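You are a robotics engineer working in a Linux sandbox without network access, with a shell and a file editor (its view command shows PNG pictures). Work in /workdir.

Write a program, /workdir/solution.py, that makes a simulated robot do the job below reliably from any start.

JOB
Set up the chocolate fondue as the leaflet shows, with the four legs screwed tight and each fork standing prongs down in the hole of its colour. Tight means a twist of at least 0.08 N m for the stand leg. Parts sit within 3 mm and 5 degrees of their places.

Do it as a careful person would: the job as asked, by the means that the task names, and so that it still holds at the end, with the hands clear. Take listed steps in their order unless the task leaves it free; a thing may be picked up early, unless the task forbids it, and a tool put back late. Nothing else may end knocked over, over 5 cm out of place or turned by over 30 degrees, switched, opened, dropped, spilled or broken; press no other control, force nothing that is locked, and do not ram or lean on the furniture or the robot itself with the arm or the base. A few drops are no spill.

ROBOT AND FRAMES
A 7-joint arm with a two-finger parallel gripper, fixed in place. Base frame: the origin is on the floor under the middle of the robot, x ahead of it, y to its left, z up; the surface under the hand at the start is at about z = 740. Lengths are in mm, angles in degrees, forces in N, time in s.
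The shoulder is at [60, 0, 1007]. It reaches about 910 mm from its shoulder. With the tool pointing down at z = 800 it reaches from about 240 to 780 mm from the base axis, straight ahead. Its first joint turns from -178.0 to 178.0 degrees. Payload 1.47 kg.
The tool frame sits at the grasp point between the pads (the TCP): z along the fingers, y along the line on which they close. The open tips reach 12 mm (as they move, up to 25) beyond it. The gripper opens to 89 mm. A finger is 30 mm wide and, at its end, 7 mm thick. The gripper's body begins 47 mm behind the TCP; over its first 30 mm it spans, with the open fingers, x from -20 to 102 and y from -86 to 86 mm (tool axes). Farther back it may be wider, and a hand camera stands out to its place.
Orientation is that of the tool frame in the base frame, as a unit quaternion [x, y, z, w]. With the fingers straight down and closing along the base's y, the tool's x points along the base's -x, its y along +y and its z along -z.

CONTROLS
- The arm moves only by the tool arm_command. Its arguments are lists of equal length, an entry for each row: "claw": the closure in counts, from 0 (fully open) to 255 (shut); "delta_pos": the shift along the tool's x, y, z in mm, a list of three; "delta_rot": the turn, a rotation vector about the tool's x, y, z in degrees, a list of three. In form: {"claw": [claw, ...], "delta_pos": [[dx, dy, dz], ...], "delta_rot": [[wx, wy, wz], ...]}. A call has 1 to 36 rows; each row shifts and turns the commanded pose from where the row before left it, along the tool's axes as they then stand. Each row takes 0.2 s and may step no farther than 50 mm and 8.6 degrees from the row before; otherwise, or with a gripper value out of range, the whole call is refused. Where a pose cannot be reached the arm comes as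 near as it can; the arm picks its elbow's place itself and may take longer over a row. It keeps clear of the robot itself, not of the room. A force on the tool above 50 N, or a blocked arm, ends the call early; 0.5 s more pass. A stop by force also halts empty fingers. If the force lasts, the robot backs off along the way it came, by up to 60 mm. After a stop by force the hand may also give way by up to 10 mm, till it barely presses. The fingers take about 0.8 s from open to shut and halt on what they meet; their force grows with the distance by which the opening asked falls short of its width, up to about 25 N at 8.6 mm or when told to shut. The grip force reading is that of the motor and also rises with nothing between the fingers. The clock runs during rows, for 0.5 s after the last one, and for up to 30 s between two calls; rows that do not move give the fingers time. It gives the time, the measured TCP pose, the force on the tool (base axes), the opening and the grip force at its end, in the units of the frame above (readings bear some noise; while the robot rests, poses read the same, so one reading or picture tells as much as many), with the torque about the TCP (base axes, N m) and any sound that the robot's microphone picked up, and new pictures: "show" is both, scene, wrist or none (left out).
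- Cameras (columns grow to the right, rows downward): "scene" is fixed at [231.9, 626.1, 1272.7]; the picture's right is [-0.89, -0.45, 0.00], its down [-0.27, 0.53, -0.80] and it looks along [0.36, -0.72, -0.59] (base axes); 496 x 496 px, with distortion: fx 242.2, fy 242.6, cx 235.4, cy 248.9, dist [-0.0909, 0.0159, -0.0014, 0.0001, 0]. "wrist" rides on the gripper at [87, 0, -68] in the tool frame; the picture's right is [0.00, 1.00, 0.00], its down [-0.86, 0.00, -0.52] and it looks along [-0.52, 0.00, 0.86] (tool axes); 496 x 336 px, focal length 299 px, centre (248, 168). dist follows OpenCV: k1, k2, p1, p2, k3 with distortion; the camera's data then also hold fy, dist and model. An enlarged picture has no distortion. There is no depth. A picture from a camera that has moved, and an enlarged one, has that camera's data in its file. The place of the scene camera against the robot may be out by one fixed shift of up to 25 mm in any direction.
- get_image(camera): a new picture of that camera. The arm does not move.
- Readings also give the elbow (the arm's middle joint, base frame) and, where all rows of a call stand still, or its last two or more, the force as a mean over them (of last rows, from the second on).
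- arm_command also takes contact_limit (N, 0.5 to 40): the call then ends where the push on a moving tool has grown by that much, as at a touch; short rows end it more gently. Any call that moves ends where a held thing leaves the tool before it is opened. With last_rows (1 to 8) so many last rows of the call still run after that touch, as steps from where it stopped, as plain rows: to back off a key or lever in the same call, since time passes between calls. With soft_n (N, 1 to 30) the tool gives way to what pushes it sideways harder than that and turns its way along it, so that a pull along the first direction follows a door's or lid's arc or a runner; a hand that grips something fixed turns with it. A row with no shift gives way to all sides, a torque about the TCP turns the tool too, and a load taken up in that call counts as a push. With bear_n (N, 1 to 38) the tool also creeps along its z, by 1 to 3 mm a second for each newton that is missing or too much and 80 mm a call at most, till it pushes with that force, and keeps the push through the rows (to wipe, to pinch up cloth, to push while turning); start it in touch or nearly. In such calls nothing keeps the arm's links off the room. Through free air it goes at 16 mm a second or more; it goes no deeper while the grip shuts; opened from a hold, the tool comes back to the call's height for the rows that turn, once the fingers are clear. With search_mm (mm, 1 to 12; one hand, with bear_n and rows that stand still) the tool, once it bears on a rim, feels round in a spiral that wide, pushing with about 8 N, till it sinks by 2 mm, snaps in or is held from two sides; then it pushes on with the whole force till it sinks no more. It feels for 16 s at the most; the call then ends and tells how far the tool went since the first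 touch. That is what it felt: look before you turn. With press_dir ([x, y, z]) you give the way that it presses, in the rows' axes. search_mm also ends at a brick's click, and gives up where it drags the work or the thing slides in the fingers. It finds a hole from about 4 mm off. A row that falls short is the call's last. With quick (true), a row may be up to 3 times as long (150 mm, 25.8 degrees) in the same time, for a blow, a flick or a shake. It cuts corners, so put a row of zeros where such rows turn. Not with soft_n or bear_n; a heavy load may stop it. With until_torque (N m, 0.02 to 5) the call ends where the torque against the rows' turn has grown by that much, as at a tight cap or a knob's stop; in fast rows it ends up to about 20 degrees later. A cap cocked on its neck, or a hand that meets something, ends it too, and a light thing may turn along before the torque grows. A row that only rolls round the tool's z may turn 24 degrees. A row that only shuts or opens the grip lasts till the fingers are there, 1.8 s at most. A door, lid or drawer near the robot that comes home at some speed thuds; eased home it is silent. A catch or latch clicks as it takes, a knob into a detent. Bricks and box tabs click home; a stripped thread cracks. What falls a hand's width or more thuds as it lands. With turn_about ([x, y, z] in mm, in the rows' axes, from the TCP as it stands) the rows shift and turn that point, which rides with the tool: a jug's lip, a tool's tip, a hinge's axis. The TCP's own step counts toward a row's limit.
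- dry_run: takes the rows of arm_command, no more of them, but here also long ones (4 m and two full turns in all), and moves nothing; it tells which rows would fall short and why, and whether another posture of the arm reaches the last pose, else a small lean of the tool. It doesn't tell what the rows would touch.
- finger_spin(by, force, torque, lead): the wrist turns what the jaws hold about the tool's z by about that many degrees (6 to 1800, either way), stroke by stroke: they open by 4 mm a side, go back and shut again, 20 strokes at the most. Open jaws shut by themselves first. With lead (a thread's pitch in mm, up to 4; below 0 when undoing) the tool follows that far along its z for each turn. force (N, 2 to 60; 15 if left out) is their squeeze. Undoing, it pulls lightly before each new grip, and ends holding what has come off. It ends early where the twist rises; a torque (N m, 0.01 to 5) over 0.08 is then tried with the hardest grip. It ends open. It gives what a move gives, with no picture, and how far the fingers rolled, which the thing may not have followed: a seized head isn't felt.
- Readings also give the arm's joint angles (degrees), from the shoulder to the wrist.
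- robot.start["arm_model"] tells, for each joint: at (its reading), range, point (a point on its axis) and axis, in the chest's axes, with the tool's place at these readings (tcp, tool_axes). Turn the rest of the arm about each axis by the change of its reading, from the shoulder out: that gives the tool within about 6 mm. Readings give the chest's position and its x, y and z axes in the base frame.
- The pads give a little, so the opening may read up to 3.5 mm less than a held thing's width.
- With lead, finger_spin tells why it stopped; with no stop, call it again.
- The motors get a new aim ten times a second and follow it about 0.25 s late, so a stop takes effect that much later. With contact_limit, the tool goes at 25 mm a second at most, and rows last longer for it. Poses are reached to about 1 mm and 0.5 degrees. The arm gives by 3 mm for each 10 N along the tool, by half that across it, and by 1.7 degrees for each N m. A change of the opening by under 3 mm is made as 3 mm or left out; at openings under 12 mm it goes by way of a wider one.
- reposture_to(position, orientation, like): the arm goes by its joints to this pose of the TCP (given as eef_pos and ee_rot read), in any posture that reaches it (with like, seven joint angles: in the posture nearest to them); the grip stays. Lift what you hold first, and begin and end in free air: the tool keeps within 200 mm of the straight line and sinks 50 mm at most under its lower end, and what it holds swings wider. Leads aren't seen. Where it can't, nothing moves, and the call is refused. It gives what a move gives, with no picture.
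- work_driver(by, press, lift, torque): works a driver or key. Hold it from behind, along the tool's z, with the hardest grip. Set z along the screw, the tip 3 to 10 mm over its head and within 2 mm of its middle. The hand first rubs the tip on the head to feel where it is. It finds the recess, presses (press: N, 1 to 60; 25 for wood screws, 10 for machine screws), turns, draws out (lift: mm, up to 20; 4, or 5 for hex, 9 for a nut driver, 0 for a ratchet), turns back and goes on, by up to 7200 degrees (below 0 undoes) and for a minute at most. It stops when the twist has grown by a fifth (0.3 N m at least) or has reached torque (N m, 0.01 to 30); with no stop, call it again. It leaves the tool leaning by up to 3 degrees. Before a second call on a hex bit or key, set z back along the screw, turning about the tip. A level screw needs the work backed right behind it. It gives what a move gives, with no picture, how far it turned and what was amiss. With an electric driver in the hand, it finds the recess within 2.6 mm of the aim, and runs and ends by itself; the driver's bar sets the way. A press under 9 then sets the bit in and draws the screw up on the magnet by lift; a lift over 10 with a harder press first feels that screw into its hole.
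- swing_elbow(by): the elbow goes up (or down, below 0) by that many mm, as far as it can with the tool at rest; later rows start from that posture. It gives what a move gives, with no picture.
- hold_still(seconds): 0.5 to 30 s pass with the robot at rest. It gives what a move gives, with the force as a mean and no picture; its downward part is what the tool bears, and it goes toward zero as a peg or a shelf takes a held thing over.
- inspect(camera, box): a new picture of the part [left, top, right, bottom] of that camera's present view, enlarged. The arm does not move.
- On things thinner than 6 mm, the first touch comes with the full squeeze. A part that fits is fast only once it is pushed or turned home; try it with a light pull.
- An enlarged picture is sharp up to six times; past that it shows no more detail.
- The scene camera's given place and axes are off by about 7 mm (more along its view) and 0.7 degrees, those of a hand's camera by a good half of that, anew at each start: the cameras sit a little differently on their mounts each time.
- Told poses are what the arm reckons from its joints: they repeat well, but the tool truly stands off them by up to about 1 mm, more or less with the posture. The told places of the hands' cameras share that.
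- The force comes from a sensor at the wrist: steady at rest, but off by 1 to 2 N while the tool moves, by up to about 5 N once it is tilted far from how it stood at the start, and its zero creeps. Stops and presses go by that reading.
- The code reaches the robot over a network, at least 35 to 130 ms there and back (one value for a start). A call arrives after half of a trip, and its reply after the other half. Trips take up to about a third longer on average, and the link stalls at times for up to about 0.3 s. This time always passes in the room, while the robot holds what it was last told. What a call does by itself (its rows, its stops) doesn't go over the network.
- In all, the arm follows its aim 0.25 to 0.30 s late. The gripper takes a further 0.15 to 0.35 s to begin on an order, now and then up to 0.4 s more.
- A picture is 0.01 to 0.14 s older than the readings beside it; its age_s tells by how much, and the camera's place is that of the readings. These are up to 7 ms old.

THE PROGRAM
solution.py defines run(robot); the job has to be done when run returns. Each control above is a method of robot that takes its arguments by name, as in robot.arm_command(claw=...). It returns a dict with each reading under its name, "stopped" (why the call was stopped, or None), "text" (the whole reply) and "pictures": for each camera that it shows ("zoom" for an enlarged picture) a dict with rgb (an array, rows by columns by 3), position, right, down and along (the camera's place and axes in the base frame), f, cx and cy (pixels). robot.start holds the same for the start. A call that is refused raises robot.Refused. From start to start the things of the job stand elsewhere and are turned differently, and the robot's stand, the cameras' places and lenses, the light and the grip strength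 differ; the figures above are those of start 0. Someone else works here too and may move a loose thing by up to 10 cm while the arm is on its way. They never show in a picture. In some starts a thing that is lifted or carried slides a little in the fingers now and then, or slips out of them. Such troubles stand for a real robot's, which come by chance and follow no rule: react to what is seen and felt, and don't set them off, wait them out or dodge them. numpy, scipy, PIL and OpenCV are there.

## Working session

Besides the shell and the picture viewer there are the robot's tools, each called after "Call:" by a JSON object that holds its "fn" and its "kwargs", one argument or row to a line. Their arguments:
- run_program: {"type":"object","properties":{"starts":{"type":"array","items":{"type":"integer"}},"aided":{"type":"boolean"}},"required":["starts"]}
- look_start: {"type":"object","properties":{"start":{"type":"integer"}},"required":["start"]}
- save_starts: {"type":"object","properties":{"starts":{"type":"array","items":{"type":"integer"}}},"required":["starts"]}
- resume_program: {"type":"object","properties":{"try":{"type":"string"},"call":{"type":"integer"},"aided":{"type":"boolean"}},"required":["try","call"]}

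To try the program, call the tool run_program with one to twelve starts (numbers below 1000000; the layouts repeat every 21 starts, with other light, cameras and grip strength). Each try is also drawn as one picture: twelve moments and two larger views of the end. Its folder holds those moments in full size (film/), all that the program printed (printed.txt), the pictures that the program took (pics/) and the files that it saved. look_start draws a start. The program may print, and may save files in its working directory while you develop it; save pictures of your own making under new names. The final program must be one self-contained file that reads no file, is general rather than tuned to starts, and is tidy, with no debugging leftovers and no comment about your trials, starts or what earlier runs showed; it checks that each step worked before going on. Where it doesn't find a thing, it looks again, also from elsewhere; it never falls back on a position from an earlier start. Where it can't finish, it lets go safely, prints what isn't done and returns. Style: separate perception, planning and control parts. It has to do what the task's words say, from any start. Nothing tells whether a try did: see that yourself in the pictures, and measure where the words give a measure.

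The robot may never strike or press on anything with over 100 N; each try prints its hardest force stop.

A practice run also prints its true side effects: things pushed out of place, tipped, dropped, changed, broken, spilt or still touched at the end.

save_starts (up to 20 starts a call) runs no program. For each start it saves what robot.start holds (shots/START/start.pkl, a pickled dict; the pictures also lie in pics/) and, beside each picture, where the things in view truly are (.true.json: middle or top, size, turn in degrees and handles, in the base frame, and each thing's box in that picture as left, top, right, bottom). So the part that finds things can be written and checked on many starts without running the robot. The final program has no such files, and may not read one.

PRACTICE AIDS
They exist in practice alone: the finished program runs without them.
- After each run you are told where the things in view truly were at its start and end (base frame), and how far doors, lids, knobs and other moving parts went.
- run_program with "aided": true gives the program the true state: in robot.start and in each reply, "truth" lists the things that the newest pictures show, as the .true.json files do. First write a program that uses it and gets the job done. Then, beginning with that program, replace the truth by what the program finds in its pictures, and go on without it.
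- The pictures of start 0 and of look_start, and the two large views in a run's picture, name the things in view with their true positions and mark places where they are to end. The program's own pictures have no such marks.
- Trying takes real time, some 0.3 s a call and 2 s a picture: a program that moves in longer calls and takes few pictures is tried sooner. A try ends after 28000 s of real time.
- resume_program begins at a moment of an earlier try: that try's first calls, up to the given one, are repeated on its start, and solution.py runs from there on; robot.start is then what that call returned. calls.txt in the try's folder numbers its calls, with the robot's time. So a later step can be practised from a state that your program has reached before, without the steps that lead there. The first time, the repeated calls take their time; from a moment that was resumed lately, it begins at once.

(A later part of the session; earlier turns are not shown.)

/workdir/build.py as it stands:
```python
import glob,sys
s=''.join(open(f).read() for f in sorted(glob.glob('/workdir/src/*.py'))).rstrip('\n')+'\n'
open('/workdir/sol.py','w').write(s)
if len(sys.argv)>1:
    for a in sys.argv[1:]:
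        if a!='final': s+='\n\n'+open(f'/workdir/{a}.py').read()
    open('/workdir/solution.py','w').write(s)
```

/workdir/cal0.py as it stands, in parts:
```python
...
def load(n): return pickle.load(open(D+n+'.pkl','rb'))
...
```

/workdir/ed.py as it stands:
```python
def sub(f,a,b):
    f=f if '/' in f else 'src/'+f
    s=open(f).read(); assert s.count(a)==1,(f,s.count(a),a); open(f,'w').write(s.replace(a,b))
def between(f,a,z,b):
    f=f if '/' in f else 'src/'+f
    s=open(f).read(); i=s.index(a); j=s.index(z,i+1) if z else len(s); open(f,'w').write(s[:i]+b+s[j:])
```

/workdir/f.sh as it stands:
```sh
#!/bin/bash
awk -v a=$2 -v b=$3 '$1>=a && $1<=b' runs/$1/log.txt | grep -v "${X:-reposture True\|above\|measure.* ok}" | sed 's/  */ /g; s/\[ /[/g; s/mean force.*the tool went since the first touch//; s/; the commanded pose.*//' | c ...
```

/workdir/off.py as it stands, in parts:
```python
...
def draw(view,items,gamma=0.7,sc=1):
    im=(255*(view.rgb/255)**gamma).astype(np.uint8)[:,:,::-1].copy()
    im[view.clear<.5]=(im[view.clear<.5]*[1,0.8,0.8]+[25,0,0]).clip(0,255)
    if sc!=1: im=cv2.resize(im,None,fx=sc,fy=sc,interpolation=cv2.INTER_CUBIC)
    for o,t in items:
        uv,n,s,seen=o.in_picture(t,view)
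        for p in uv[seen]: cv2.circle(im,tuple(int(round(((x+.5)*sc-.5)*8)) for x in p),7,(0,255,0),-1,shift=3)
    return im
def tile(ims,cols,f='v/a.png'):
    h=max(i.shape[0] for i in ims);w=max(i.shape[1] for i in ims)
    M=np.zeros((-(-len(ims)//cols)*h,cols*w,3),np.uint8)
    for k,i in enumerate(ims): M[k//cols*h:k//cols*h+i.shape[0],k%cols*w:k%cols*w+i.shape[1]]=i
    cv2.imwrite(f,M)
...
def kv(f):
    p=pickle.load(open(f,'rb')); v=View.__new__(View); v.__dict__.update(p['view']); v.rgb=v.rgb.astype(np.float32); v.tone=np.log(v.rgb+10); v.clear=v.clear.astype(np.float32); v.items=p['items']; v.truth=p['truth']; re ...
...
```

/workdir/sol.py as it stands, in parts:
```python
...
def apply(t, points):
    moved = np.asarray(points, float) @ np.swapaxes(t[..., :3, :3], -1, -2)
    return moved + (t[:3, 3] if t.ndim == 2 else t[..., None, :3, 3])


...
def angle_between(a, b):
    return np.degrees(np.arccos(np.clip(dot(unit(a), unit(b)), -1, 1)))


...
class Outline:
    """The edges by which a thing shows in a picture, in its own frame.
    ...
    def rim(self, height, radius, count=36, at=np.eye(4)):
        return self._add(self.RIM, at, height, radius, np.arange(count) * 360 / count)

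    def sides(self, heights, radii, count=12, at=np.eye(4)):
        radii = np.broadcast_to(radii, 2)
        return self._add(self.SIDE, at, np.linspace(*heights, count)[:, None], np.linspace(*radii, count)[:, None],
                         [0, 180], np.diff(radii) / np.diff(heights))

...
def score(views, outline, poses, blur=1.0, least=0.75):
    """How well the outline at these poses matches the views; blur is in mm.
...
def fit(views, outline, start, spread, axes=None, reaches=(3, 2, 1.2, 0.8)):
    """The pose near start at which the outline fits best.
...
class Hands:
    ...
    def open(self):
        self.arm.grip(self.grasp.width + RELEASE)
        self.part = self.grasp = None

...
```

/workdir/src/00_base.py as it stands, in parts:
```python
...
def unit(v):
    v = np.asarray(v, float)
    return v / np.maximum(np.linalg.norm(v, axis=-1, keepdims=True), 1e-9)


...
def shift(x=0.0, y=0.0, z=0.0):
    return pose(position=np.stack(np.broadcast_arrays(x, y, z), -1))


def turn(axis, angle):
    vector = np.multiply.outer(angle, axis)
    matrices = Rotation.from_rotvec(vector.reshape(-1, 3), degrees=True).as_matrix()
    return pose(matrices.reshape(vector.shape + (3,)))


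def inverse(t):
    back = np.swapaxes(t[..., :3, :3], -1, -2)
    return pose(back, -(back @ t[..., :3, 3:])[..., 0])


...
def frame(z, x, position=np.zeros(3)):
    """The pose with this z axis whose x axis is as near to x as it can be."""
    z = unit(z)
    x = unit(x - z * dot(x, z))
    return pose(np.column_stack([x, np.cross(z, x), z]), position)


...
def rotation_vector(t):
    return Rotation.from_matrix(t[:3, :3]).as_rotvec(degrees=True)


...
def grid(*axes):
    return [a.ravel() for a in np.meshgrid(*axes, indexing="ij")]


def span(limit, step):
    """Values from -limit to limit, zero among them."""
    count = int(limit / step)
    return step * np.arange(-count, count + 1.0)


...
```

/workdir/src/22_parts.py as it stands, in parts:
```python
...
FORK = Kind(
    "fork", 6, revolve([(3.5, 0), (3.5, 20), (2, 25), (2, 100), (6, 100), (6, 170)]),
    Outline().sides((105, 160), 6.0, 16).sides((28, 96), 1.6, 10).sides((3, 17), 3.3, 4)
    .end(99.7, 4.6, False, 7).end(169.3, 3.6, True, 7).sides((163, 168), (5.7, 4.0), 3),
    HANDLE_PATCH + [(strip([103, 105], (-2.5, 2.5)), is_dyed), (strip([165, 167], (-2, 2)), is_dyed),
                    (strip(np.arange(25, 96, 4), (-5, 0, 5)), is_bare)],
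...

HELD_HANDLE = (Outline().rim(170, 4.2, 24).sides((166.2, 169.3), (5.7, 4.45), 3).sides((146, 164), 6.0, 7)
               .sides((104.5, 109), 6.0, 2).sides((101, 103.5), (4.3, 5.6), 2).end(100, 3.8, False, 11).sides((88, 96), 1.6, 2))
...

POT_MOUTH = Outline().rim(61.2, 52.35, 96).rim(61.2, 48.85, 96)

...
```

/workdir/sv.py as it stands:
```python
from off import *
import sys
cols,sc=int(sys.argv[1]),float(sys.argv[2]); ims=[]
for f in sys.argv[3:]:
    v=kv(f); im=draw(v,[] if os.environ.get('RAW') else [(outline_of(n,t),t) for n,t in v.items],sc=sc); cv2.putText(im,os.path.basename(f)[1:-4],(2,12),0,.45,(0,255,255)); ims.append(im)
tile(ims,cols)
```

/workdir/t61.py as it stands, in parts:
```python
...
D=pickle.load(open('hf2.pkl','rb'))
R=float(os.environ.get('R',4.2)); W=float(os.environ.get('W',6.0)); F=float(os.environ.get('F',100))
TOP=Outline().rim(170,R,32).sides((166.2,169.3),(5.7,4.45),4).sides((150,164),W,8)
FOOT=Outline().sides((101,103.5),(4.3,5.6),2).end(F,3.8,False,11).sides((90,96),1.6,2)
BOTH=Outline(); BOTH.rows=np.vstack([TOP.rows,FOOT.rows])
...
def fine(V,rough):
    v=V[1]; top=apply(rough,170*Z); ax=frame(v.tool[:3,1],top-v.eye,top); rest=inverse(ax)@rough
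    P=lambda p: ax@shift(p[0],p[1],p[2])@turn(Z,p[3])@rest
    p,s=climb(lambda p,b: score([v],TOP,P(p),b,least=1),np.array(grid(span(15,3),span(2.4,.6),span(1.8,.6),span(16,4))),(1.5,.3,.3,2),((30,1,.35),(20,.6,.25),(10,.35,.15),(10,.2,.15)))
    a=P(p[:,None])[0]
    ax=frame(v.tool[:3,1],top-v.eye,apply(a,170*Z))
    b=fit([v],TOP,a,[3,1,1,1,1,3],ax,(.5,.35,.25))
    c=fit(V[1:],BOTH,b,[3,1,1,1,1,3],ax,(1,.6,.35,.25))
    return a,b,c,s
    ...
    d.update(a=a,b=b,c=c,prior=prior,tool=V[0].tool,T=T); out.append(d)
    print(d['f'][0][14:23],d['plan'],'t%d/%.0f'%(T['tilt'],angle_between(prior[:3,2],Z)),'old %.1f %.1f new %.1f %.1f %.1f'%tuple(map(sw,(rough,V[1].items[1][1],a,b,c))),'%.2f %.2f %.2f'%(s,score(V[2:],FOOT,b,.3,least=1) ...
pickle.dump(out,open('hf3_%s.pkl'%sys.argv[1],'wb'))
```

```bash
cd /workdir && python3 - <<'E'
import re
s=open('t61.py').read()
s=s.replace("R=float(os.environ.get('R',4.2)); W=float(os.environ.get('W',6.0)); F=float(os.environ.get('F',100))","R=4.09;W=6.09;F=98.8")
s=s.replace("TOP=Outline().rim(170,R,32).sides((166.2,169.3),(5.7,4.45),4).sides((150,164),W,8)","TOP=Outline().rim(170,R,32).sides((150,164),W,10)")
i=s.index("    print(d['f']"); j=s.index("pickle.dump(out")
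s=s[:i]+"""    rel=lambda t,h: (tool.T@(apply(t,h*Z)-apply(prior,h*Z))).round(1)
    print(d['f'][0][14:23],d['plan'],'t%d/%.0f'%(T['tilt'],angle_between(prior[:3,2],Z)),'%.1f %.1f'%(sw(a),sw(b)),'%.2f'%score(V[1:2],TOP,b,.15,least=1),'pad',rel(b,125),'tip',rel(b,0),''.join(d['nxt']),flush=True)
"""+s[j:]
s=s.replace("c=fit(V[1:],BOTH,b,[3,1,1,1,1,3],ax,(1,.6,.35,.25))","c=b")
open('t61.py','w').write(s)
E
(python3 t61.py 0 > o1.txt & python3 t61.py 1 > o2.txt; wait); sort o1.txt o2.txt | sed 's/  */ /g; s/\[ /[/g' | cut -c3-
```

```text
01/v008 ln6 t0/0 0.1 -0.4 0.75 pad [-1.4 -0.8 0.3] tip [-1.5 -1.8 -0.6] TTIWT
01/v017 ln0 t0/0 -0.4 -0.9 0.70 pad [-1. -0.1 -1. ] tip [-1. 0.1 -2.8] J2TTTTTTTTIWT
01/v026 ln6 t1/0 0.0 -0.4 0.76 pad [-1.2 0.1 -0.8] tip [-1.3 0.7 -1.6] IWT
01/v035 ln-6 t0/0 1.2 0.3 0.64 pad [-1.6 -0.3 0.5] tip [-1.7 -1.1 1.2] IWF
01/v052 ln24 t1/0 -0.7 -0.2 0.89 pad [-3.4 -1. 1. ] tip [-3.6 -1.4 0.5] TTIWF
01/v056 ln24 t95/98 1.0 2.4 0.90 pad [3.8 0.3 -2.4] tip [5.9 -0.9 2.4] 
01/v065 ln24 t0/0 -0.5 -0.2 0.88 pad [-1.3 -0.6 -0.9] tip [-1.4 -0.9 -1.2] IWF
01/v069 ln24 t91/90 -1.5 -1.5 0.90 pad [1.3 0.7 -0.4] tip [0.1 1.3 -3.4] 
01/v079 ln30 t0/0 -1.4 -1.2 0.90 pad [-2.3 -0.9 -0.4] tip [-3.6 -1.5 -2.7] TTIWF
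01/v083 ln30 t89/90 0.9 0.7 0.91 pad [2.5 0.8 -2.1] tip [3.2 -0.2 -0.8] 
01/v093 ln30 t0/0 -1.2 -1.0 0.90 pad [-2.5 -1.3 -0.5] tip [-3.6 -2. -2.4] TTIWF
01/v097 ln30 t88/90 1.9 1.8 0.91 pad [4.2 1. -3.4] tip [6.1 0.6 0.2] 
01/v107 ln30 t0/0 -1.2 -1.0 0.91 pad [-1.8 -0.9 -0.5] tip [-2.8 -1.7 -2.3] IWF
01/v111 ln30 t92/90 -1.9 -2.1 0.88 pad [-0.9 0.9 1.9] tip [-3.2 0.9 -2.1] 
01/v121 ln30 t0/0 -1.8 -1.2 0.89 pad [-3.9 -1. 0.4] tip [-5.1 -1.8 -1.8] IWF
01/v125 ln30 t91/90 -1.8 -1.8 0.90 pad [-2.2 0.4 2.1] tip [-4.1 0.7 -1.2] 
01/v135 ln30 t1/0 -1.3 -1.0 0.90 pad [-2.1 -0.9 -0.4] tip [-3.2 -1.8 -2.3] IWF
01/v139 ln30 t91/90 -2.2 -1.9 0.90 pad [-1.9 0.8 3.6] tip [-3.9 0.3 0.1] 
02/v009 ln-6 t0/0 -0.4 -0.7 0.84 pad [-1.6 -0.3 -0.5] tip [-1.5 -0.6 -1.9] J9IWF
02/v013 ln-6 t82/90 8.1 8.1 0.81 pad [0.8 0.4 0.9] tip [-2.9 -0.2 18.2] 
02/v021 ln-6 t0/0 0.3 -0.7 0.81 pad [-1.3 -0. -0.3] tip [-1.1 -0.7 -1.9] IWT
02/v030 ln-6 t0/0 -0.5 -0.8 0.82 pad [-1.4 -0.1 -0.1] tip [-1.2 -0.3 -1.9] J9TTTTTTTIWF
02/v034 ln-6 t93/90 -7.8 -7.4 0.68 pad [1.8 0.8 -3.1] tip [7.4 0.6 -18.3] 
02/v052 ln18 t13/0 19.0 19.8 0.35 pad [12.4 -2.9 -3.2] tip [32.6 -5.1 34.7] IWF
02/v056 ln18 t96/90 -4.2 -6.2 0.90 pad [-3.3 -2.6 -10.2] tip [-5.2 -4.4 -23.6] 
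02/v064 ln18 t13/0 -14.4 -14.2 0.87 pad [-3.1 -0.8 -9.3] tip [-9. -1.4 -39.6] IWF
02/v068 ln18 t103/90 -13.4 -13.4 0.90 pad [-10.1 -0.7 -11.3] tip [-15.6 -0.1 -39.9] 
02/v076 ln18 t14/0 12.3 12.2 0.25 pad [2. -2.8 7.5] tip [12.9 -1.4 31.8] IWF
02/v080 ln18 t104/90 -15.2 -15.2 0.90 pad [-6. -3. -13.9] tip [-12.6 -4.1 -46.2] 
02/v088 ln18 t0/0 -0.6 -0.7 0.87 pad [-0.9 -0.9 -0.1] tip [-1.4 -2.1 -1.6] TTIWT
03/v008 ln-6 t0/0 -0.5 -0.7 0.84 pad [-1.9 -0.1 1.7] tip [-1.8 -0.4 0.2] J-3.5TIWT
03/v017 ln-6 t1/0 -0.5 -0.8 0.84 pad [-2.1 0.3 1.8] tip [-1.9 0.5 0.2] TTIWT
03/v026 ln0 t1/0 0.0 -0.1 0.63 pad [-0.8 -0.6 -0.6] tip [-0.8 -0. -0.9] J-9TTTTTTTTT
03/v042 ln0 t90/90 -0.2 -0.3 0.86 pad [0.6 0.7 -2.7] tip [0.6 0.3 -3.4] 
03/v048 ln18 t0/0 -0.3 0.0 0.84 pad [-2.2 0.3 -0.1] tip [-2.2 -0.4 -0. ] IWT
03/v057 ln-6 t0/0 3.0 2.6 0.55 pad [-5. 0. 10.5] tip [-5.5 0.3 16.2] J9TTTTTTTIWF
03/v061 ln-6 t83/90 9.3 9.0 0.67 pad [-1.7 1. 7.1] tip [-5.5 1.1 26.4] 
03/v069 ln-6 t0/0 1.1 1.1 0.70 pad [-1.6 -0.8 1.6] tip [-1.8 -1.6 4.1] TTTTIWT
04/v008 ln0 t0/0 -0.2 -0.3 0.81 pad [-2. 0.4 -0.4] tip [-2. 0.5 -1. ] J-3.5TIWT
04/v017 ln-6 t1/0 0.2 0.5 0.65 pad [-1.7 0.1 1.5] tip [-1.8 0.1 2.7] J3.5TTTTTTTTIWT
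04/v026 ln-6 t0/1 -0.2 -0.0 0.72 pad [-1.4 0. 0.5] tip [-1.4 0.6 0.4] J2TTIWT
04/v035 ln-6 t0/0 2.1 2.0 0.70 pad [-6. 0.3 9.2] tip [-6.4 0.2 13.6] IWT
04/v044 ln-6 t0/0 -0.4 -0.1 0.83 pad [-1.8 0.1 0.4] tip [-1.8 0.7 0.1] J-3.5TIWT
05/v009 ln-6 t0/0 -0.8 -0.7 0.79 pad [-1.9 -0.9 0. ] tip [-1.7 -1.2 -1.6] TTIWT
05/v018 ln-6 t1/0 0.2 -0.1 0.75 pad [-2.6 0.1 1.3] tip [-2.6 0.3 1.1] J-3.5TIWT
05/v027 ln0 t0/0 0.0 -0.1 0.75 pad [-2.2 0.9 -0.8] tip [-2.2 1.6 -1. ] J-2TTTTTIWT
05/v036 ln-6 t0/0 1.4 0.5 0.70 pad [-1.9 0.1 0.7] tip [-2. -0.6 1.7] J2TTTTTTTTIWT
05/v045 ln-6 t1/1 -0.6 -0.8 0.83 pad [-2.2 -1. -0.7] tip [-2. -1.9 -2.5] J-9TTTTTTTTIWF
05/v049 ln-6 t99/90 -27.7 -27.5 0.57 pad [3.5 0.9 -10.3] tip [15.7 -1. -68.6] 
05/v060 ln24 t0/0 0.3 -0.3 0.79 pad [-1.7 -1.2 1.1] tip [-2. -1.9 0.5] IWT
06/v008 ln-6 t0/0 0.2 -0.3 0.82 pad [-3.3 -0.5 0.5] tip [-3.2 -0.9 -0.1] TTIWT
06/v017 ln-6 t1/1 -0.4 -0.4 0.84 pad [-3.8 0. 1.2] tip [-3.7 -0.3 0.2] J9TTTTTTTIWF
06/v021 ln-6 t81/90 9.6 9.9 0.73 pad [1.7 0.2 1.9] tip [-2.4 -1. 23. ] 
06/v069 ln-6 t1/0 -0.6 -0.7 0.81 pad [-2.3 -0.2 0.5] tip [-2.2 0.1 -1. ] TTIWT
07/v008 ln0 t1/0 0.3 -0.7 0.73 pad [-0.9 -0.7 -2.2] tip [-0.9 0.6 -3.6] TIWF
07/v012 ln0 t79/90 10.7 10.6 0.80 pad [2.4 -0.1 -3.7] tip [-0.1 1.1 19.3] 
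07/v020 ln12 t0/0 -0.5 -0.4 0.84 pad [-1.2 0.6 -2.3] tip [-1.4 0.6 -3.2] TTIWT
07/v029 ln-6 t0/1 0.5 0.3 0.69 pad [-2.2 -0.2 0.5] tip [-2.2 -0.2 1.2] J-3.5IWT
07/v038 ln0 t1/0 0.6 0.1 0.57 pad [-1.6 0.8 -1.1] tip [-1.6 1.3 -0.8] TTIWT
07/v047 ln-6 t0/0 1.8 1.3 0.51 pad [-4.4 1. 5.6] tip [-4.7 1.3 8.5] J2TTTTTTTTIWT
08/v008 ln-6 t1/0 0.4 0.6 0.84 pad [-1.7 0.7 2. ] tip [-1.9 0.9 3.4] J3.5TTTTTTTTIWT
08/v017 ln-6 t0/0 -0.5 -0.5 0.80 pad [-1.3 0.2 0.1] tip [-1.2 0.3 -0.9] J9TTTTTTTTT
08/v021 ln-6 t80/90 9.6 9.6 0.80 pad [0.1 -0.1 1. ] tip [-3.9 -0. 21.6] 
08/v029 ln-6 t1/0 -0.2 -0.1 0.74 pad [-3.4 0.5 0.8] tip [-3.3 0.4 0.6] TTIWT
08/v038 ln0 t0/0 0.4 -0.0 0.52 pad [-0.5 -0.7 -0.2] tip [-0.5 -0.8 -0.2] J-3.5TTTTTTTTT
08/v042 ln0 t81/90 9.5 9.6 0.66 pad [-2. 0.2 -2.2] tip [-3.9 0.3 18.7] 
08/v051 ln0 t0/0 0.1 -0.1 0.58 pad [-1.9 -0.1 -0.4] tip [-1.9 -0.4 -0.6] TTTTIWF
09/v008 ln0 t1/0 -0.4 -0.5 0.79 pad [-1.5 -0.5 0.3] tip [-1.5 -0.8 -0.8] J-9TTTTTTTTT
09/v012 ln0 t98/90 -8.5 -8.3 0.81 pad [0.7 0.3 0. ] tip [-0.6 -0.2 -18.1] 
09/v020 ln30 t1/0 -0.5 -0.8 0.89 pad [-5.6 0.2 3. ] tip [-6.5 -0.6 1.5] IWF
09/v024 ln30 t85/90 4.4 4.0 0.91 pad [2.7 -0.6 6. ] tip [6.3 -1.3 14. ] 
09/v032 ln24 t1/1 -0.3 -0.8 0.82 pad [-4.1 0.3 1.6] tip [-4.7 -0.9 0.1] IWF
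09/v036 ln24 t86/90 3.6 3.6 0.87 pad [2.5 -0.8 6.1] tip [4.8 -1.4 13.7] 
09/v044 ln24 t0/0 -0.1 -0.6 0.80 pad [-4.4 0.5 2.1] tip [-4.9 -0.1 0.9] IWF
09/v048 ln24 t81/90 8.4 7.8 0.87 pad [-2.2 -0.5 -2.2] tip [3. -1.6 14.1] 
09/v056 ln24 t1/1 -1.5 -1.2 0.84 pad [-4.4 -0. 1.5] tip [-5.5 -1.2 -0.8] TTIWT
10/v008 ln-6 t0/0 -0.4 -0.5 0.83 pad [-0.7 0.2 -0.7] tip [-0.6 0.5 -1.8] J-3.5TIWT
10/v017 ln-6 t1/0 -15.7 -15.8 0.57 pad [3.3 -0.1 -7.5] tip [11.7 -2.7 -40.8] TTIWT
10/v026 ln0 t0/0 0.1 -0.1 0.58 pad [-1. -0.7 -0.8] tip [-1. -0.6 -1. ] J-3.5TTTTTTTTT
10/v030 ln0 t93/90 -3.3 -3.3 0.85 pad [0. 0.8 0.5] tip [-0.2 0.8 -6.8] 
10/v038 ln0 t0/0 0.9 0.4 0.50 pad [-1.1 -0.4 -0.9] tip [-1.1 -0.3 -0.1] IWT
10/v047 ln-6 t1/0 2.1 1.9 0.72 pad [-1.3 -0.6 0.4] tip [-1.7 -1.4 4.4] J-2TIWT
10/v056 ln-18 t90/90 -5.8 -5.5 0.75 pad [1.5 -0.8 -2.7] tip [5.8 -2.2 -14. ] 
10/v062 ln6 t0/0 0.1 0.2 0.86 pad [-2.2 1. 0.4] tip [-2.1 -0. 0.8] J9IWF
10/v066 ln6 t82/90 7.9 8.1 0.81 pad [4.9 -1.2 -2.6] tip [4.5 -1.7 14.9] 
10/v075 ln6 t1/0 0.4 0.4 0.85 pad [-3.3 -1.8 1.3] tip [-3.2 -3.1 2.1] TTTTTTIWT
11/v009 ln-6 t0/0 -0.7 -0.4 0.84 pad [-2.1 -0.3 1.2] tip [-2. -0.1 0.2] J-3.5TIWT
11/v018 ln-6 t0/0 -0.0 0.5 0.70 pad [-1.4 0.4 0.1] tip [-1.5 0. 1.1] J-3.5TIWT
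11/v028 ln-6 t0/0 0.5 0.4 0.66 pad [-1. -0.2 -1.6] tip [-1. -0.4 -0.8] J3.5TTTTTTTTT
11/v048 ln24 t0/0 -0.6 -0.7 0.77 pad [-5.4 0.5 6.8] tip [-6. 0.2 5.5] IWF
11/v052 ln24 t90/90 -1.6 -1.4 0.81 pad [0.1 -0.9 -0.6] tip [-1.1 -1.9 -3.3] 
11/v064 ln18 t0/0 -0.2 -0.4 0.66 pad [-7.3 0.7 6.5] tip [-7.6 0.5 5.6] IWT
12/v009 ln6 t1/0 0.1 0.1 0.76 pad [-1. 0.2 -0. ] tip [-1. 0.9 0.3] J9IWF
12/v013 ln6 t81/90 8.1 7.9 0.76 pad [0.7 -0.1 -0.3] tip [1. -0.2 17. ] 
12/v021 ln6 t1/0 0.0 0.1 0.64 pad [-1.8 -0.2 0.3] tip [-1.8 0.5 0.6] TTIWT
12/v031 ln0 t0/0 -0.0 -0.9 0.75 pad [-1.5 0.2 -0.5] tip [-1.5 -0.7 -2.5] TTIWT
12/v041 ln6 t0/0 -0.2 -0.1 0.66 pad [-0.6 -0.2 -1.7] tip [-0.6 0.8 -1.8] J2TTTTTTTTT
12/v045 ln6 t87/90 3.0 3.0 0.63 pad [0.4 -0.3 1.7] tip [0.9 0.5 8.2] 
12/v056 ln6 t1/0 -1.3 -1.0 0.77 pad [-2.4 0.8 -2.5] tip [-2.6 1.5 -4.7] TTIWT
```

```bash
cd /workdir && cat > t63.py <<'E'
from off import *
import sys
D=pickle.load(open('hf3_0.pkl','rb'))+pickle.load(open('hf3_1.pkl','rb'))
TOP=Outline().rim(170,4.09,32).sides((150,164),6.09,10)
ims=[]
for k in sys.argv[1:]:
    d=[d for d in D if k in d['f'][0]][0]; v=kv(d['f'][1]); ims.append(draw(v,[(TOP,d['b'])],gamma=1))
tile(ims,3)
E
python3 t63.py 03/v057 04/v035 07/v047 11/v048 10/v017 05/v049 02/v052 02/v076 11/v064
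```

```text
(no output)
```

View /workdir/v/a.png

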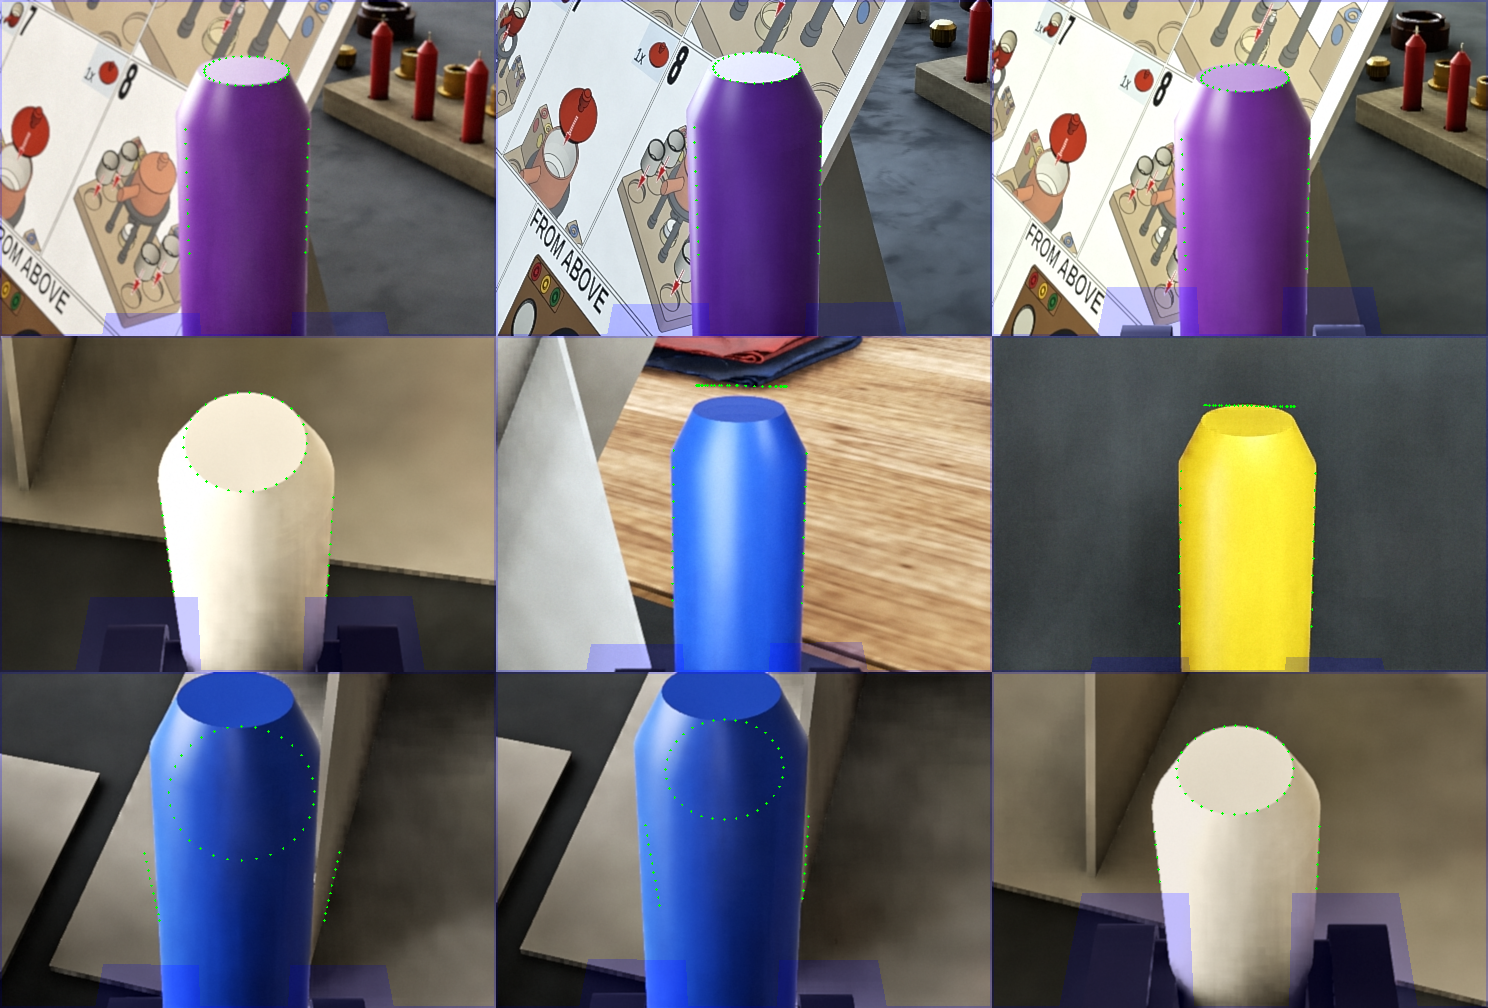

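```bash
cd /workdir && ./f.sh 026_start2002 305 392 190; echo; X=xxxx ./f.sh 026_start2006 215 380 200 | grep -v "above\|reposture True\|tap\|searchviews"
```

```text
 306 455.9 wiggle False 1.8:-0.2 2.7:-0.2 4.7:-0.1 5.7:-0.3 7.5:-0.4 -1.2:-2.6
 307 457.2 TROUBLE the inner right fork does not go in | ['fill', 'install', 'seat', 'insert'] [713.2 23.2 957.8] w12.1
 313 465.9 fork_in_hand [1.8 0.7 -0.7] [-0. -11.7 0. ] 0.58 ['v034'] T[e fork [-0. -0.5 -4.2] y179.0 t93]
 315 465.9 fork_in_hand [2. 0.8 -2. ] [0. -7.5 0. ] 0.75 ['v035', 'v036'] T[e fork [0.1 -0.7 -2.5] y179.0 t93]
 325 479.7 lowered 4.3 touch [89. 51. -55. 104. 25. 62. 116.]
 337 501.2 track [0.1 -0. ] -0.01 s0.56 n493 v038
 341 505.3 measure dish NO 0.01 L-0.00 [509.8 228.6 756. ] moved [0. 0. 0.] 0.0 v040
 344 508.2 measure dish NO 0.01 L0.00 [509.8 228.6 756. ] moved [0. 0. 0.] 0.0 v041
 356 521.7 searchviews ['v042', 'v043', 'v044', 'v045']
 368 555.6 examined dish 0.82 [475.9 393.3 756. ] tilt0 ['v046', 'v047', 'v048', 'v049'] T[g dish [0.1 -1.3 0. ] y109.0 t0]
 368 555.6 SEARCHED dish [509.8 228.6 756. ] [475.9 393.3 756. ] tilt0 cpu 111
 368 555.6 plan fork c61 w12 h116 ln18 sk0 cam+1 tilt72 END [33. 9. -4. 132. 30. 33. 96.] cpu 112
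 384 582.6 gripped w11.5 [-1.6 2.7 0.6] [-0.1 0. -0.4] 0.48 v051
 387 591.8 fork_in_hand [-0.3 -1.1 -0.8] [0. 1.1 -0. ] 0.27 ['v052'] T[e fork [-17.3 -2.2 5.3] y-83.0 t13]
 389 591.8 fork_in_hand [5.7 -0.6 -0.2] [0. -7. -0.] 0.27 ['v053', 'v054'] T[e fork [-14.8 -1. 0.9] y-83.0 t13]

 234 368.1 wiggle False 0.9:-0.2 2.7:-0.2 4.8:-0.3 5.7:-0.1 7.7:-0.3 -1.8:-2.0
 235 369.4 TROUBLE the inner right fork does not go in | ['fill', 'install', 'seat', 'insert'] [515.2 -483.3 958.1] w12.0
 241 378.0 fork_in_hand [0.3 0.3 1.6] [0. 7.5 -0. ] 0.50 ['v021'] T[e fork [-17. -6.6 -10.5] y-147.0 t90] T[e fork [1. 0.4 0.5] y-139.0 t81]
 243 378.0 fork_in_hand [1.7 0.4 -0.4] [0. 9.2 0. ] 0.65 ['v022', 'v023'] T[e fork [-17.5 -5.6 -11.6] y-147.0 t90] T[e fork [0.5 1.4 -0.6] y-139.0 t81]
 248 385.9 lowered 7.6 touch [-25. 61. 18. 59. -9. 48. 35.]
 254 394.8 measure fork NO 0.08 L0.00 [767.9 -142.3 764. ] moved [0. 0. 0.] 0.0 v024
 258 402.5 track [0.2 0.2] 0.01 s0.57 n485 v025
 284 439.5 examined fork 0.58 [775.3 -137.3 765.9] tilt91 B ['v030', 'v031', 'v032', 'v033'] T[e fork [-24.3 -10.7 -1.9] y-147.0 t90] T[e fork [-2.3 2.3 1.1] y23.0 t92]
 284 439.5 SEARCHED fork [767.9 -142.3 764. ] [775.3 -137.3 765.9] tilt91 B cpu 87
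 288 443.9 measure fork NO 0.07 L0.00 [827.3 -91.4 764. ] moved [0. 0. 0.] 0.0 v035
 289 443.9 measure fork NO 0.02 L0.00 [713.2 -194.2 764. ] moved [0. 0. 0.] 0.0 v036
 290 443.9 measure fork NO -0.02 L-0.00 [798.4 -117.7 764. ] moved [0. 0. 0.] 0.0 v037
 291 443.9 measure fork NO 0.04 L0.00 [741.2 -167.8 764. ] moved [0. 0. 0.] 0.0 v038
 294 448.9 measure fork NO 0.03 L0.00 [827.3 -91.4 764. ] moved [0. 0. 0.] 0.0 v039
 297 452.7 measure fork NO 0.01 L0.00 [713.2 -194.2 764. ] moved [0. 0. 0.] 0.0 v040
 300 456.2 measure fork NO -0.02 L-0.00 [798.4 -117.7 764. ] moved [0. 0. 0.] 0.0 v041
 303 459.5 measure fork ok 0.32 L0.38 [750.9 -152.2 764. ] moved [21.4 24.3 0. ] -9.9 v042
 327 491.6 examined fork 0.66 [849.2 -88.5 764.4] tilt89 B ['v047', 'v048', 'v049', 'v050'] T[e fork [-2.2 3.5 -0.4] y-147.0 t90] T[e fork [-33.2 -17.5 -0.4] y-147.0 t90]
 327 491.6 SEARCHED fork [827.3 -91.4 764. ] [849.2 -88.5 764.4] tilt89 B cpu 95
 355 532.3 examined fork 0.63 [720.6 -168.3 763.7] tilt89 B ['v055', 'v056', 'v057', 'v058'] T[e fork [30.4 20.3 0.3] y-147.0 t90] T[e fork [-1.6 2.3 0.3] y33.0 t90]
 355 532.3 SEARCHED fork [713.2 -194.2 764. ] [720.6 -168.3 763.7] tilt89 B cpu 101
 379 565.2 examined fork 0.66 [817.2 -108.8 764.1] tilt89 B ['v063', 'v064', 'v065', 'v066'] T[e fork [29.8 23.8 -0.1] y-147.0 t90] T[e fork [-1.2 2.8 -0.1] y-147.0 t90]
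 379 565.2 SEARCHED fork [798.4 -117.7 764. ] [817.2 -108.8 764.1] tilt89 B cpu 106
 379 565.2 plan fork c115 w12 h125 ln-6 sk0 cam+1 tilt96 END [-19. 56. 4. 54. 9. 58. 27.] cpu 108
```

```bash
cd /workdir && X=xxxx ./f.sh 026_start2002 325 384 200 | grep "measure fork"; X=xxxx ./f.sh 026_start2002 430 480 200 | grep -v "above\|reposture"; ls runs/026_start2002/v05[01]* runs/026_start2002/v037* runs/026_start2002/v06[0-3]*; python3 sv.py 3 1 runs/026_start2002/v037* runs/026_start2002/v050* runs/026_start2002/v051* runs/026_start2002/v052* runs/026_start2002/v062* runs/026_start2002/v063*; ls runs/026_start2006/ | head -30; ls runs/026_start2006/film
```

```text
 333 494.4 measure fork ok 0.64 L0.64 [465.3 325.1 746. ] moved [0.1 -0.4 0. ] -0.3 v037
 372 567.8 measure fork ok 0.59 L0.63 [466. 328.3 746. ] moved [0. 3.2 0. ] 0.5 v050
 431 640.6 wiggle False 1.7:-0.4 2.8:-0.1 4.6:-0.0 5.7:-0.1 7.7:-0.1 -1.6:0.1 -2.3:0.3 -4.3:-0.3 -5.5:0.3 -7.5:-0.1
 432 641.8 TROUBLE the inner right fork does not go in | ['fill', 'install', 'seat', 'insert'] [698.4 2.6 956.3] w11.5
 438 651.5 fork_in_hand [-2.8 -1.3 -4.9] [0. -0.3 0. ] 0.34 ['v056'] T[e fork [1.4 -2.1 9.8] y179.0 t96]
 440 651.5 fork_in_hand [-2.8 -1.3 -3.4] [-0. 1.3 0. ] 0.30 ['v057', 'v058'] T[e fork [1.4 -2.1 12.1] y179.0 t96]
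 445 658.8 lowered 11.1 touch [90. 38. -60. 123. 64. 48. 80.]
 453 674.5 measure fork ok 0.69 L0.69 [466.3 330.2 746. ] moved [1.9 1.9 0. ] -1.1 v059
 457 681.4 track [0.1 0.2] 0.01 s0.54 n492 v060
 460 685.6 plan fork c62 w12 h116 ln18 sk0 cam+1 tilt72 END [29. 10. 0. 132. 29. 32. 98.] cpu 122
 464 696.4 measure fork ok 0.60 L0.63 [467.6 332.5 746. ] moved [1.6 2.3 0. ] -0.1 v062
 476 711.1 gripped w11.5 [2.2 -0.7 -0.7] [0.1 -0. 0.3] 0.46 v063
 476 711.1 NO LOW ROUTE
 480 725.5 fork_in_hand [-4.2 -0.5 -4. ] [-0. -12.9 0. ] 0.52 ['v064'] T[e fork [-5.6 -2.4 5.8] y-81.0 t13]
runs/026_start2002/v037_loc.pkl
runs/026_start2002/v050_loc.pkl
runs/026_start2002/v051_grip.pkl
runs/026_start2002/v060_board.pkl
runs/026_start2002/v061_above.pkl
runs/026_start2002/v062_loc.pkl
runs/026_start2002/v063_grip.pkl
calls.txt
film
film.png
log.txt
pics
printed.txt
s135.state
s70.state
solution.py
v001_loc.pkl
v002_loc.pkl
v003_loc.pkl
v004_loc.pkl
v005_above.pkl
v006_loc.pkl
v007_grip.pkl
v008_hfork.pkl
v009_hfork.pkl
v010_hfork.pkl
v011_board.pkl
v012_seat.pkl
v013_seat.pkl
v014_above.pkl
v015_loc.pkl
v016_grip.pkl
v017_hfork.pkl
v018_hfork.pkl
v019_hfork.pkl
v020_trouble.pkl
v021_hfork.pkl
00_0s.png
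01_26s.png
02_54s.png
03_87s.png
04_142s.png
05_181s.png
06_226s.png
07_279s.png
08_347s.png
09_436s.png
10_541s.png
11_655s.png
```

View /workdir/v/a.png

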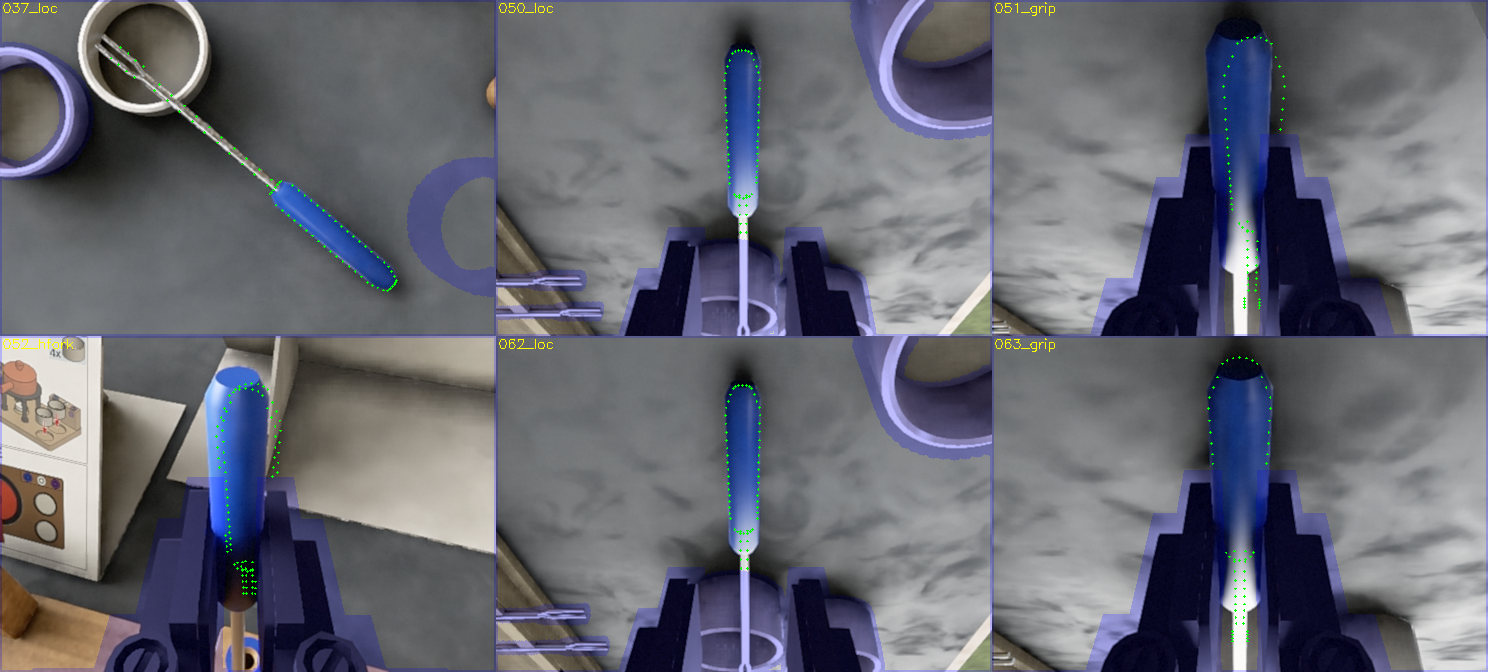

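```bash
cd /workdir && python3 - <<'E'
from off import *
for f in sorted(glob.glob('runs/026_start2006/v0*.pkl'))[:26]:
    p=pickle.load(open(f,'rb'))
    print(f[-14:-4],[(t['name'][-5:],t['centre'][:2],t['yaw']) for t in p['truth'] if 'rest' in t['name'] or 'rack' in t['name'] or ('fork' in t['name'] and t['tilt']==90)][:4])
E
cat runs/026_start2006/printed.txt | head; ./f.sh 026_start2006 130 165
```

```text
6/v001_loc [(' fork', [739.0, -165.0], -138.0), (' fork', [824.0, -89.0], -138.0), (' fork', [683.0, -216.0], -138.0), (' fork', [767.0, -140.0], -138.0)]
6/v002_loc [(' fork', [739.0, -165.0], -138.0), (' fork', [824.0, -89.0], -138.0), (' fork', [683.0, -216.0], -138.0), (' fork', [767.0, -140.0], -138.0)]
6/v003_loc [(' fork', [739.0, -165.0], -138.0), (' fork', [824.0, -89.0], -138.0), (' fork', [683.0, -216.0], -138.0), (' fork', [767.0, -140.0], -138.0)]
6/v004_loc [(' fork', [739.0, -165.0], -138.0), (' fork', [824.0, -89.0], -138.0), (' fork', [683.0, -216.0], -138.0), (' fork', [767.0, -140.0], -138.0)]
v005_above [(' fork', [739.0, -165.0], -138.0), (' fork', [824.0, -89.0], -138.0), (' fork', [683.0, -216.0], -138.0), (' fork', [767.0, -140.0], -138.0)]
6/v006_loc [(' fork', [739.0, -165.0], -138.0), (' fork', [824.0, -89.0], -138.0), (' fork', [683.0, -216.0], -138.0), (' fork', [767.0, -140.0], -138.0)]
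/v007_grip [(' fork', [739.0, -165.0], -138.0), (' fork', [824.0, -89.0], -138.0), (' fork', [683.0, -216.0], -138.0), (' fork', [767.0, -140.0], -138.0)]
v008_hfork [(' fork', [739.0, -165.0], -138.0), (' fork', [824.0, -89.0], -138.0), (' fork', [767.0, -140.0], -138.0), (' fork', [711.0, -191.0], -138.0)]
v009_hfork [(' fork', [739.0, -165.0], -138.0), (' fork', [824.0, -89.0], -138.0), (' fork', [767.0, -140.0], -138.0), (' fork', [711.0, -191.0], -138.0)]
v010_hfork [(' fork', [739.0, -165.0], -138.0), (' fork', [824.0, -89.0], -138.0), (' fork', [767.0, -140.0], -138.0), (' fork', [711.0, -191.0], -138.0)]
v011_board [(' fork', [739.0, -165.0], -138.0), (' fork', [824.0, -89.0], -138.0), (' fork', [767.0, -140.0], -138.0), (' fork', [711.0, -191.0], -138.0)]
/v012_seat [(' fork', [739.0, -165.0], -138.0), (' fork', [824.0, -89.0], -138.0), (' fork', [767.0, -140.0], -138.0), (' fork', [711.0, -191.0], -138.0)]
/v013_seat [(' fork', [739.0, -165.0], -138.0), (' fork', [824.0, -89.0], -138.0), (' fork', [767.0, -140.0], -138.0), (' fork', [711.0, -191.0], -138.0)]
v014_above [(' fork', [739.0, -165.0], -138.0), (' fork', [824.0, -89.0], -138.0), (' fork', [767.0, -140.0], -138.0), (' fork', [711.0, -191.0], -138.0)]
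6/v015_loc [(' fork', [739.0, -165.0], -138.0), (' fork', [824.0, -89.0], -138.0), (' fork', [767.0, -140.0], -138.0), (' fork', [711.0, -191.0], -138.0)]
/v016_grip [(' fork', [739.0, -165.0], -138.0), (' fork', [824.0, -89.0], -138.0), (' fork', [767.0, -140.0], -138.0), (' fork', [711.0, -191.0], -138.0)]
v017_hfork [(' fork', [739.0, -165.0], -138.0), (' fork', [824.0, -89.0], -138.0), (' fork', [711.0, -191.0], -138.0), (' fork', [795.0, -114.0], -138.0)]
v018_hfork [(' fork', [739.0, -165.0], -138.0), (' fork', [824.0, -89.0], -138.0), (' fork', [711.0, -191.0], -138.0), (' fork', [795.0, -114.0], -138.0)]
v019_hfork [(' fork', [739.0, -165.0], -138.0), (' fork', [824.0, -89.0], -138.0), (' fork', [711.0, -191.0], -138.0), (' fork', [795.0, -114.0], -138.0)]
20_trouble [(' fork', [739.0, -165.0], -138.0), (' fork', [824.0, -89.0], -138.0), (' fork', [711.0, -191.0], -138.0), (' fork', [795.0, -114.0], -138.0)]
v021_hfork [(' fork', [753.0, -148.0], -147.0), (' fork', [848.0, -85.0], -147.0), (' fork', [719.0, -166.0], 33.0), (' fork', [816.0, -106.0], -147.0)]
v022_hfork [(' fork', [753.0, -148.0], -147.0), (' fork', [848.0, -85.0], -147.0), (' fork', [719.0, -166.0], 33.0), (' fork', [816.0, -106.0], -147.0)]
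v023_hfork [(' fork', [753.0, -148.0], -147.0), (' fork', [848.0, -85.0], -147.0), (' fork', [719.0, -166.0], 33.0), (' fork', [816.0, -106.0], -147.0)]
6/v024_loc [(' fork', [751.0, -148.0], -147.0), (' fork', [847.0, -85.0], -147.0), (' fork', [719.0, -166.0], 33.0), (' fork', [816.0, -106.0], -147.0)]
v025_board [(' fork', [751.0, -148.0], -147.0), (' fork', [847.0, -85.0], -147.0), (' fork', [719.0, -166.0], 33.0), (' fork', [816.0, -106.0], -147.0)]
/v026_wide [(' fork', [751.0, -148.0], -147.0), (' fork', [847.0, -85.0], -147.0), (' fork', [719.0, -166.0], 33.0), (' fork', [816.0, -106.0], -147.0)]
 133 237.3 track [0.4 -0.4] 0.01 s0.56 n486 v011
 134 237.3 on_seat fork [-0.3 -0.3 1.6] [0.8 0.4 -0. ] 0.60 ['v012', 'v013'] T[e fork [-0.2 0.7 0.4] y-172.0 t1]
 135 238.8 STATE ==== inner right fork
 138 243.1 plan fork c94 w12 h125 ln-6 sk0 cam+1 tilt96 END [-17. 52. 0. 64. 11. 52. 27.] cpu 76
 156 271.3 gripped w12.0 [0.6 0.6 -0.1] [-0. 0.1 0.4] 0.61 v016
 159 279.0 fork_in_hand [-3.7 0.1 0.5] [-0. -1.2 -0. ] 0.59 ['v017'] T[e fork [-0.6 -1.1 0.8] y154.0 t1]
 161 279.0 fork_in_hand [-3.4 0.1 0.1] [-0. -1.2 -0. ] 0.69 ['v018', 'v019'] T[e fork [-0.7 -1.5 0.5] y154.0 t1]
 161 279.0 INJECT 9
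```

```bash
cd /workdir && python3 - <<'E'
from ed import *
s=open('src/22_parts.py').read()
i=s.index('HELD_HANDLE = '); j=s.index('POT_MOUTH = ')
s=s[:i]+'''HANDLE_TOP = Outline().rim(170, 4.09, 32).sides((150, 164), 6.09, 10)
HANDLE_FOOT = Outline().end(98.8, 3.9, False, 9, angles=(40, 140))


def fork_in_hand(top, foot, at):
    """The same for a fork, from enlarged views of the ends of its handle. Its swing shows in the oval of the top."""
    def poses(moves):
        return sight @ shift(*moves[:3]) @ turn(Z, moves[3]) @ inverse(sight) @ at

    def slides(found):
        return apply(inverse(at) @ found, gripped)[..., 0, :] - gripped

    def matches(moves, blur, share):
        found = poses(moves)
        doubt = np.abs(slides(found)) @ [0.012, 0.012, 0.003] + 0.004 * np.abs(moves[3])
        return score([top], HANDLE_TOP, found, blur, least=1) + share * score([foot], HANDLE_FOOT, found, 0.7, least=1) - doubt

    end, gripped = apply(at, 170 * Z), np.outer([apply(inverse(at) @ top.tool, 15 * Z)[2]], Z)
    sight = frame(top.tool[:3, 1], end - top.eye, end)
    moves = np.array(grid(span(16, 4), span(16, 0.8), span(1.6, 0.8), span(16, 4)))
    match, strides = matches(moves, 0.45, 0), np.array(grid(span(1.6, 1.6), span(0.3, 0.3), span(0.3, 0.3), span(1.6, 1.6)))
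    for count, size, blur in ((60, 1, 0.35), (40, 1, 0.3), (20, 0.6, 0.25), (10, 0.35, 0.15), (10, 0.2, 0.15)):
        tries = moves[:, np.argsort(-match)[:count], None] + size * strides[:, None]
        match = matches(tries.reshape(4, -1), blur, 0.5).reshape(count, -1)
        moves, match = tries[:, np.arange(count), match.argmax(1)], match.max(1)
    found = fit([top], HANDLE_TOP, poses(moves[:, np.argmax(match)]), [1.5, 1, 1, 0.5, 0.5, 1.5], sight, (0.4, 0.3, 0.25))
    return found


'''+s[j:]
open('src/22_parts.py','w').write(s)
E
python3 build.py; sed -n 1,142p src/00_base.py | grep -n "def apply" -A10; cat > t64.py <<'E'
from off import *
import sys
D=pickle.load(open('hf2.pkl','rb'))
for d in D[int(sys.argv[1])::2]:
    V=[kv(f) for f in d['f']]; prior=V[0].items[0][1]; t0=time.time()
    b=fork_in_hand(V[1],V[2],prior); tool=V[0].tool[:3,:3]; t0=time.time()-t0
    sw=lambda t: (tool.T@rotation_vector(t@inverse(prior)))[1]
    T=min((t for t in V[0].truth if 'fork' in t['name']),key=lambda t:np.linalg.norm(t['centre']-apply(prior,FORK.middle)),default=dict(tilt=-1))
    a=unit(np.cross(prior[:3,2],tool[:,1])); a*=np.sign(a@tool[:,2]); A=np.array([-prior[:3,2],tool[:,1],a])
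    rel=lambda t,h: (A@(apply(t,h*Z)-apply(prior,h*Z))).round(1)
    print(d['f'][0][16:23],d['plan'],'t%d/%.0f'%(T['tilt'],angle_between(prior[:3,2],Z)),'%.1f'%sw(b),'%.2f %.2f'%(score(V[1:2],HANDLE_TOP,b,.15,least=1),score(V[2:],HANDLE_FOOT,b,.7,least=1)),'pad',rel(b,125),'tip',rel(b,0)[1:],''.join(d['nxt'])[:7],flush=True)
print(t0)
E
```

```text
57:def apply(t, points):
58-    moved = np.asarray(points, float) @ np.swapaxes(t[..., :3, :3], -1, -2)
59-    return moved + (t[:3, 3] if t.ndim == 2 else t[..., None, :3, 3])
60-
61-
62-def frame(z, x, position=np.zeros(3)):
63-    """The pose with this z axis whose x axis is as near to x as it can be."""
64-    z = unit(z)
65-    x = unit(x - z * dot(x, z))
66-    return pose(np.column_stack([x, np.cross(z, x), z]), position)
67-
```

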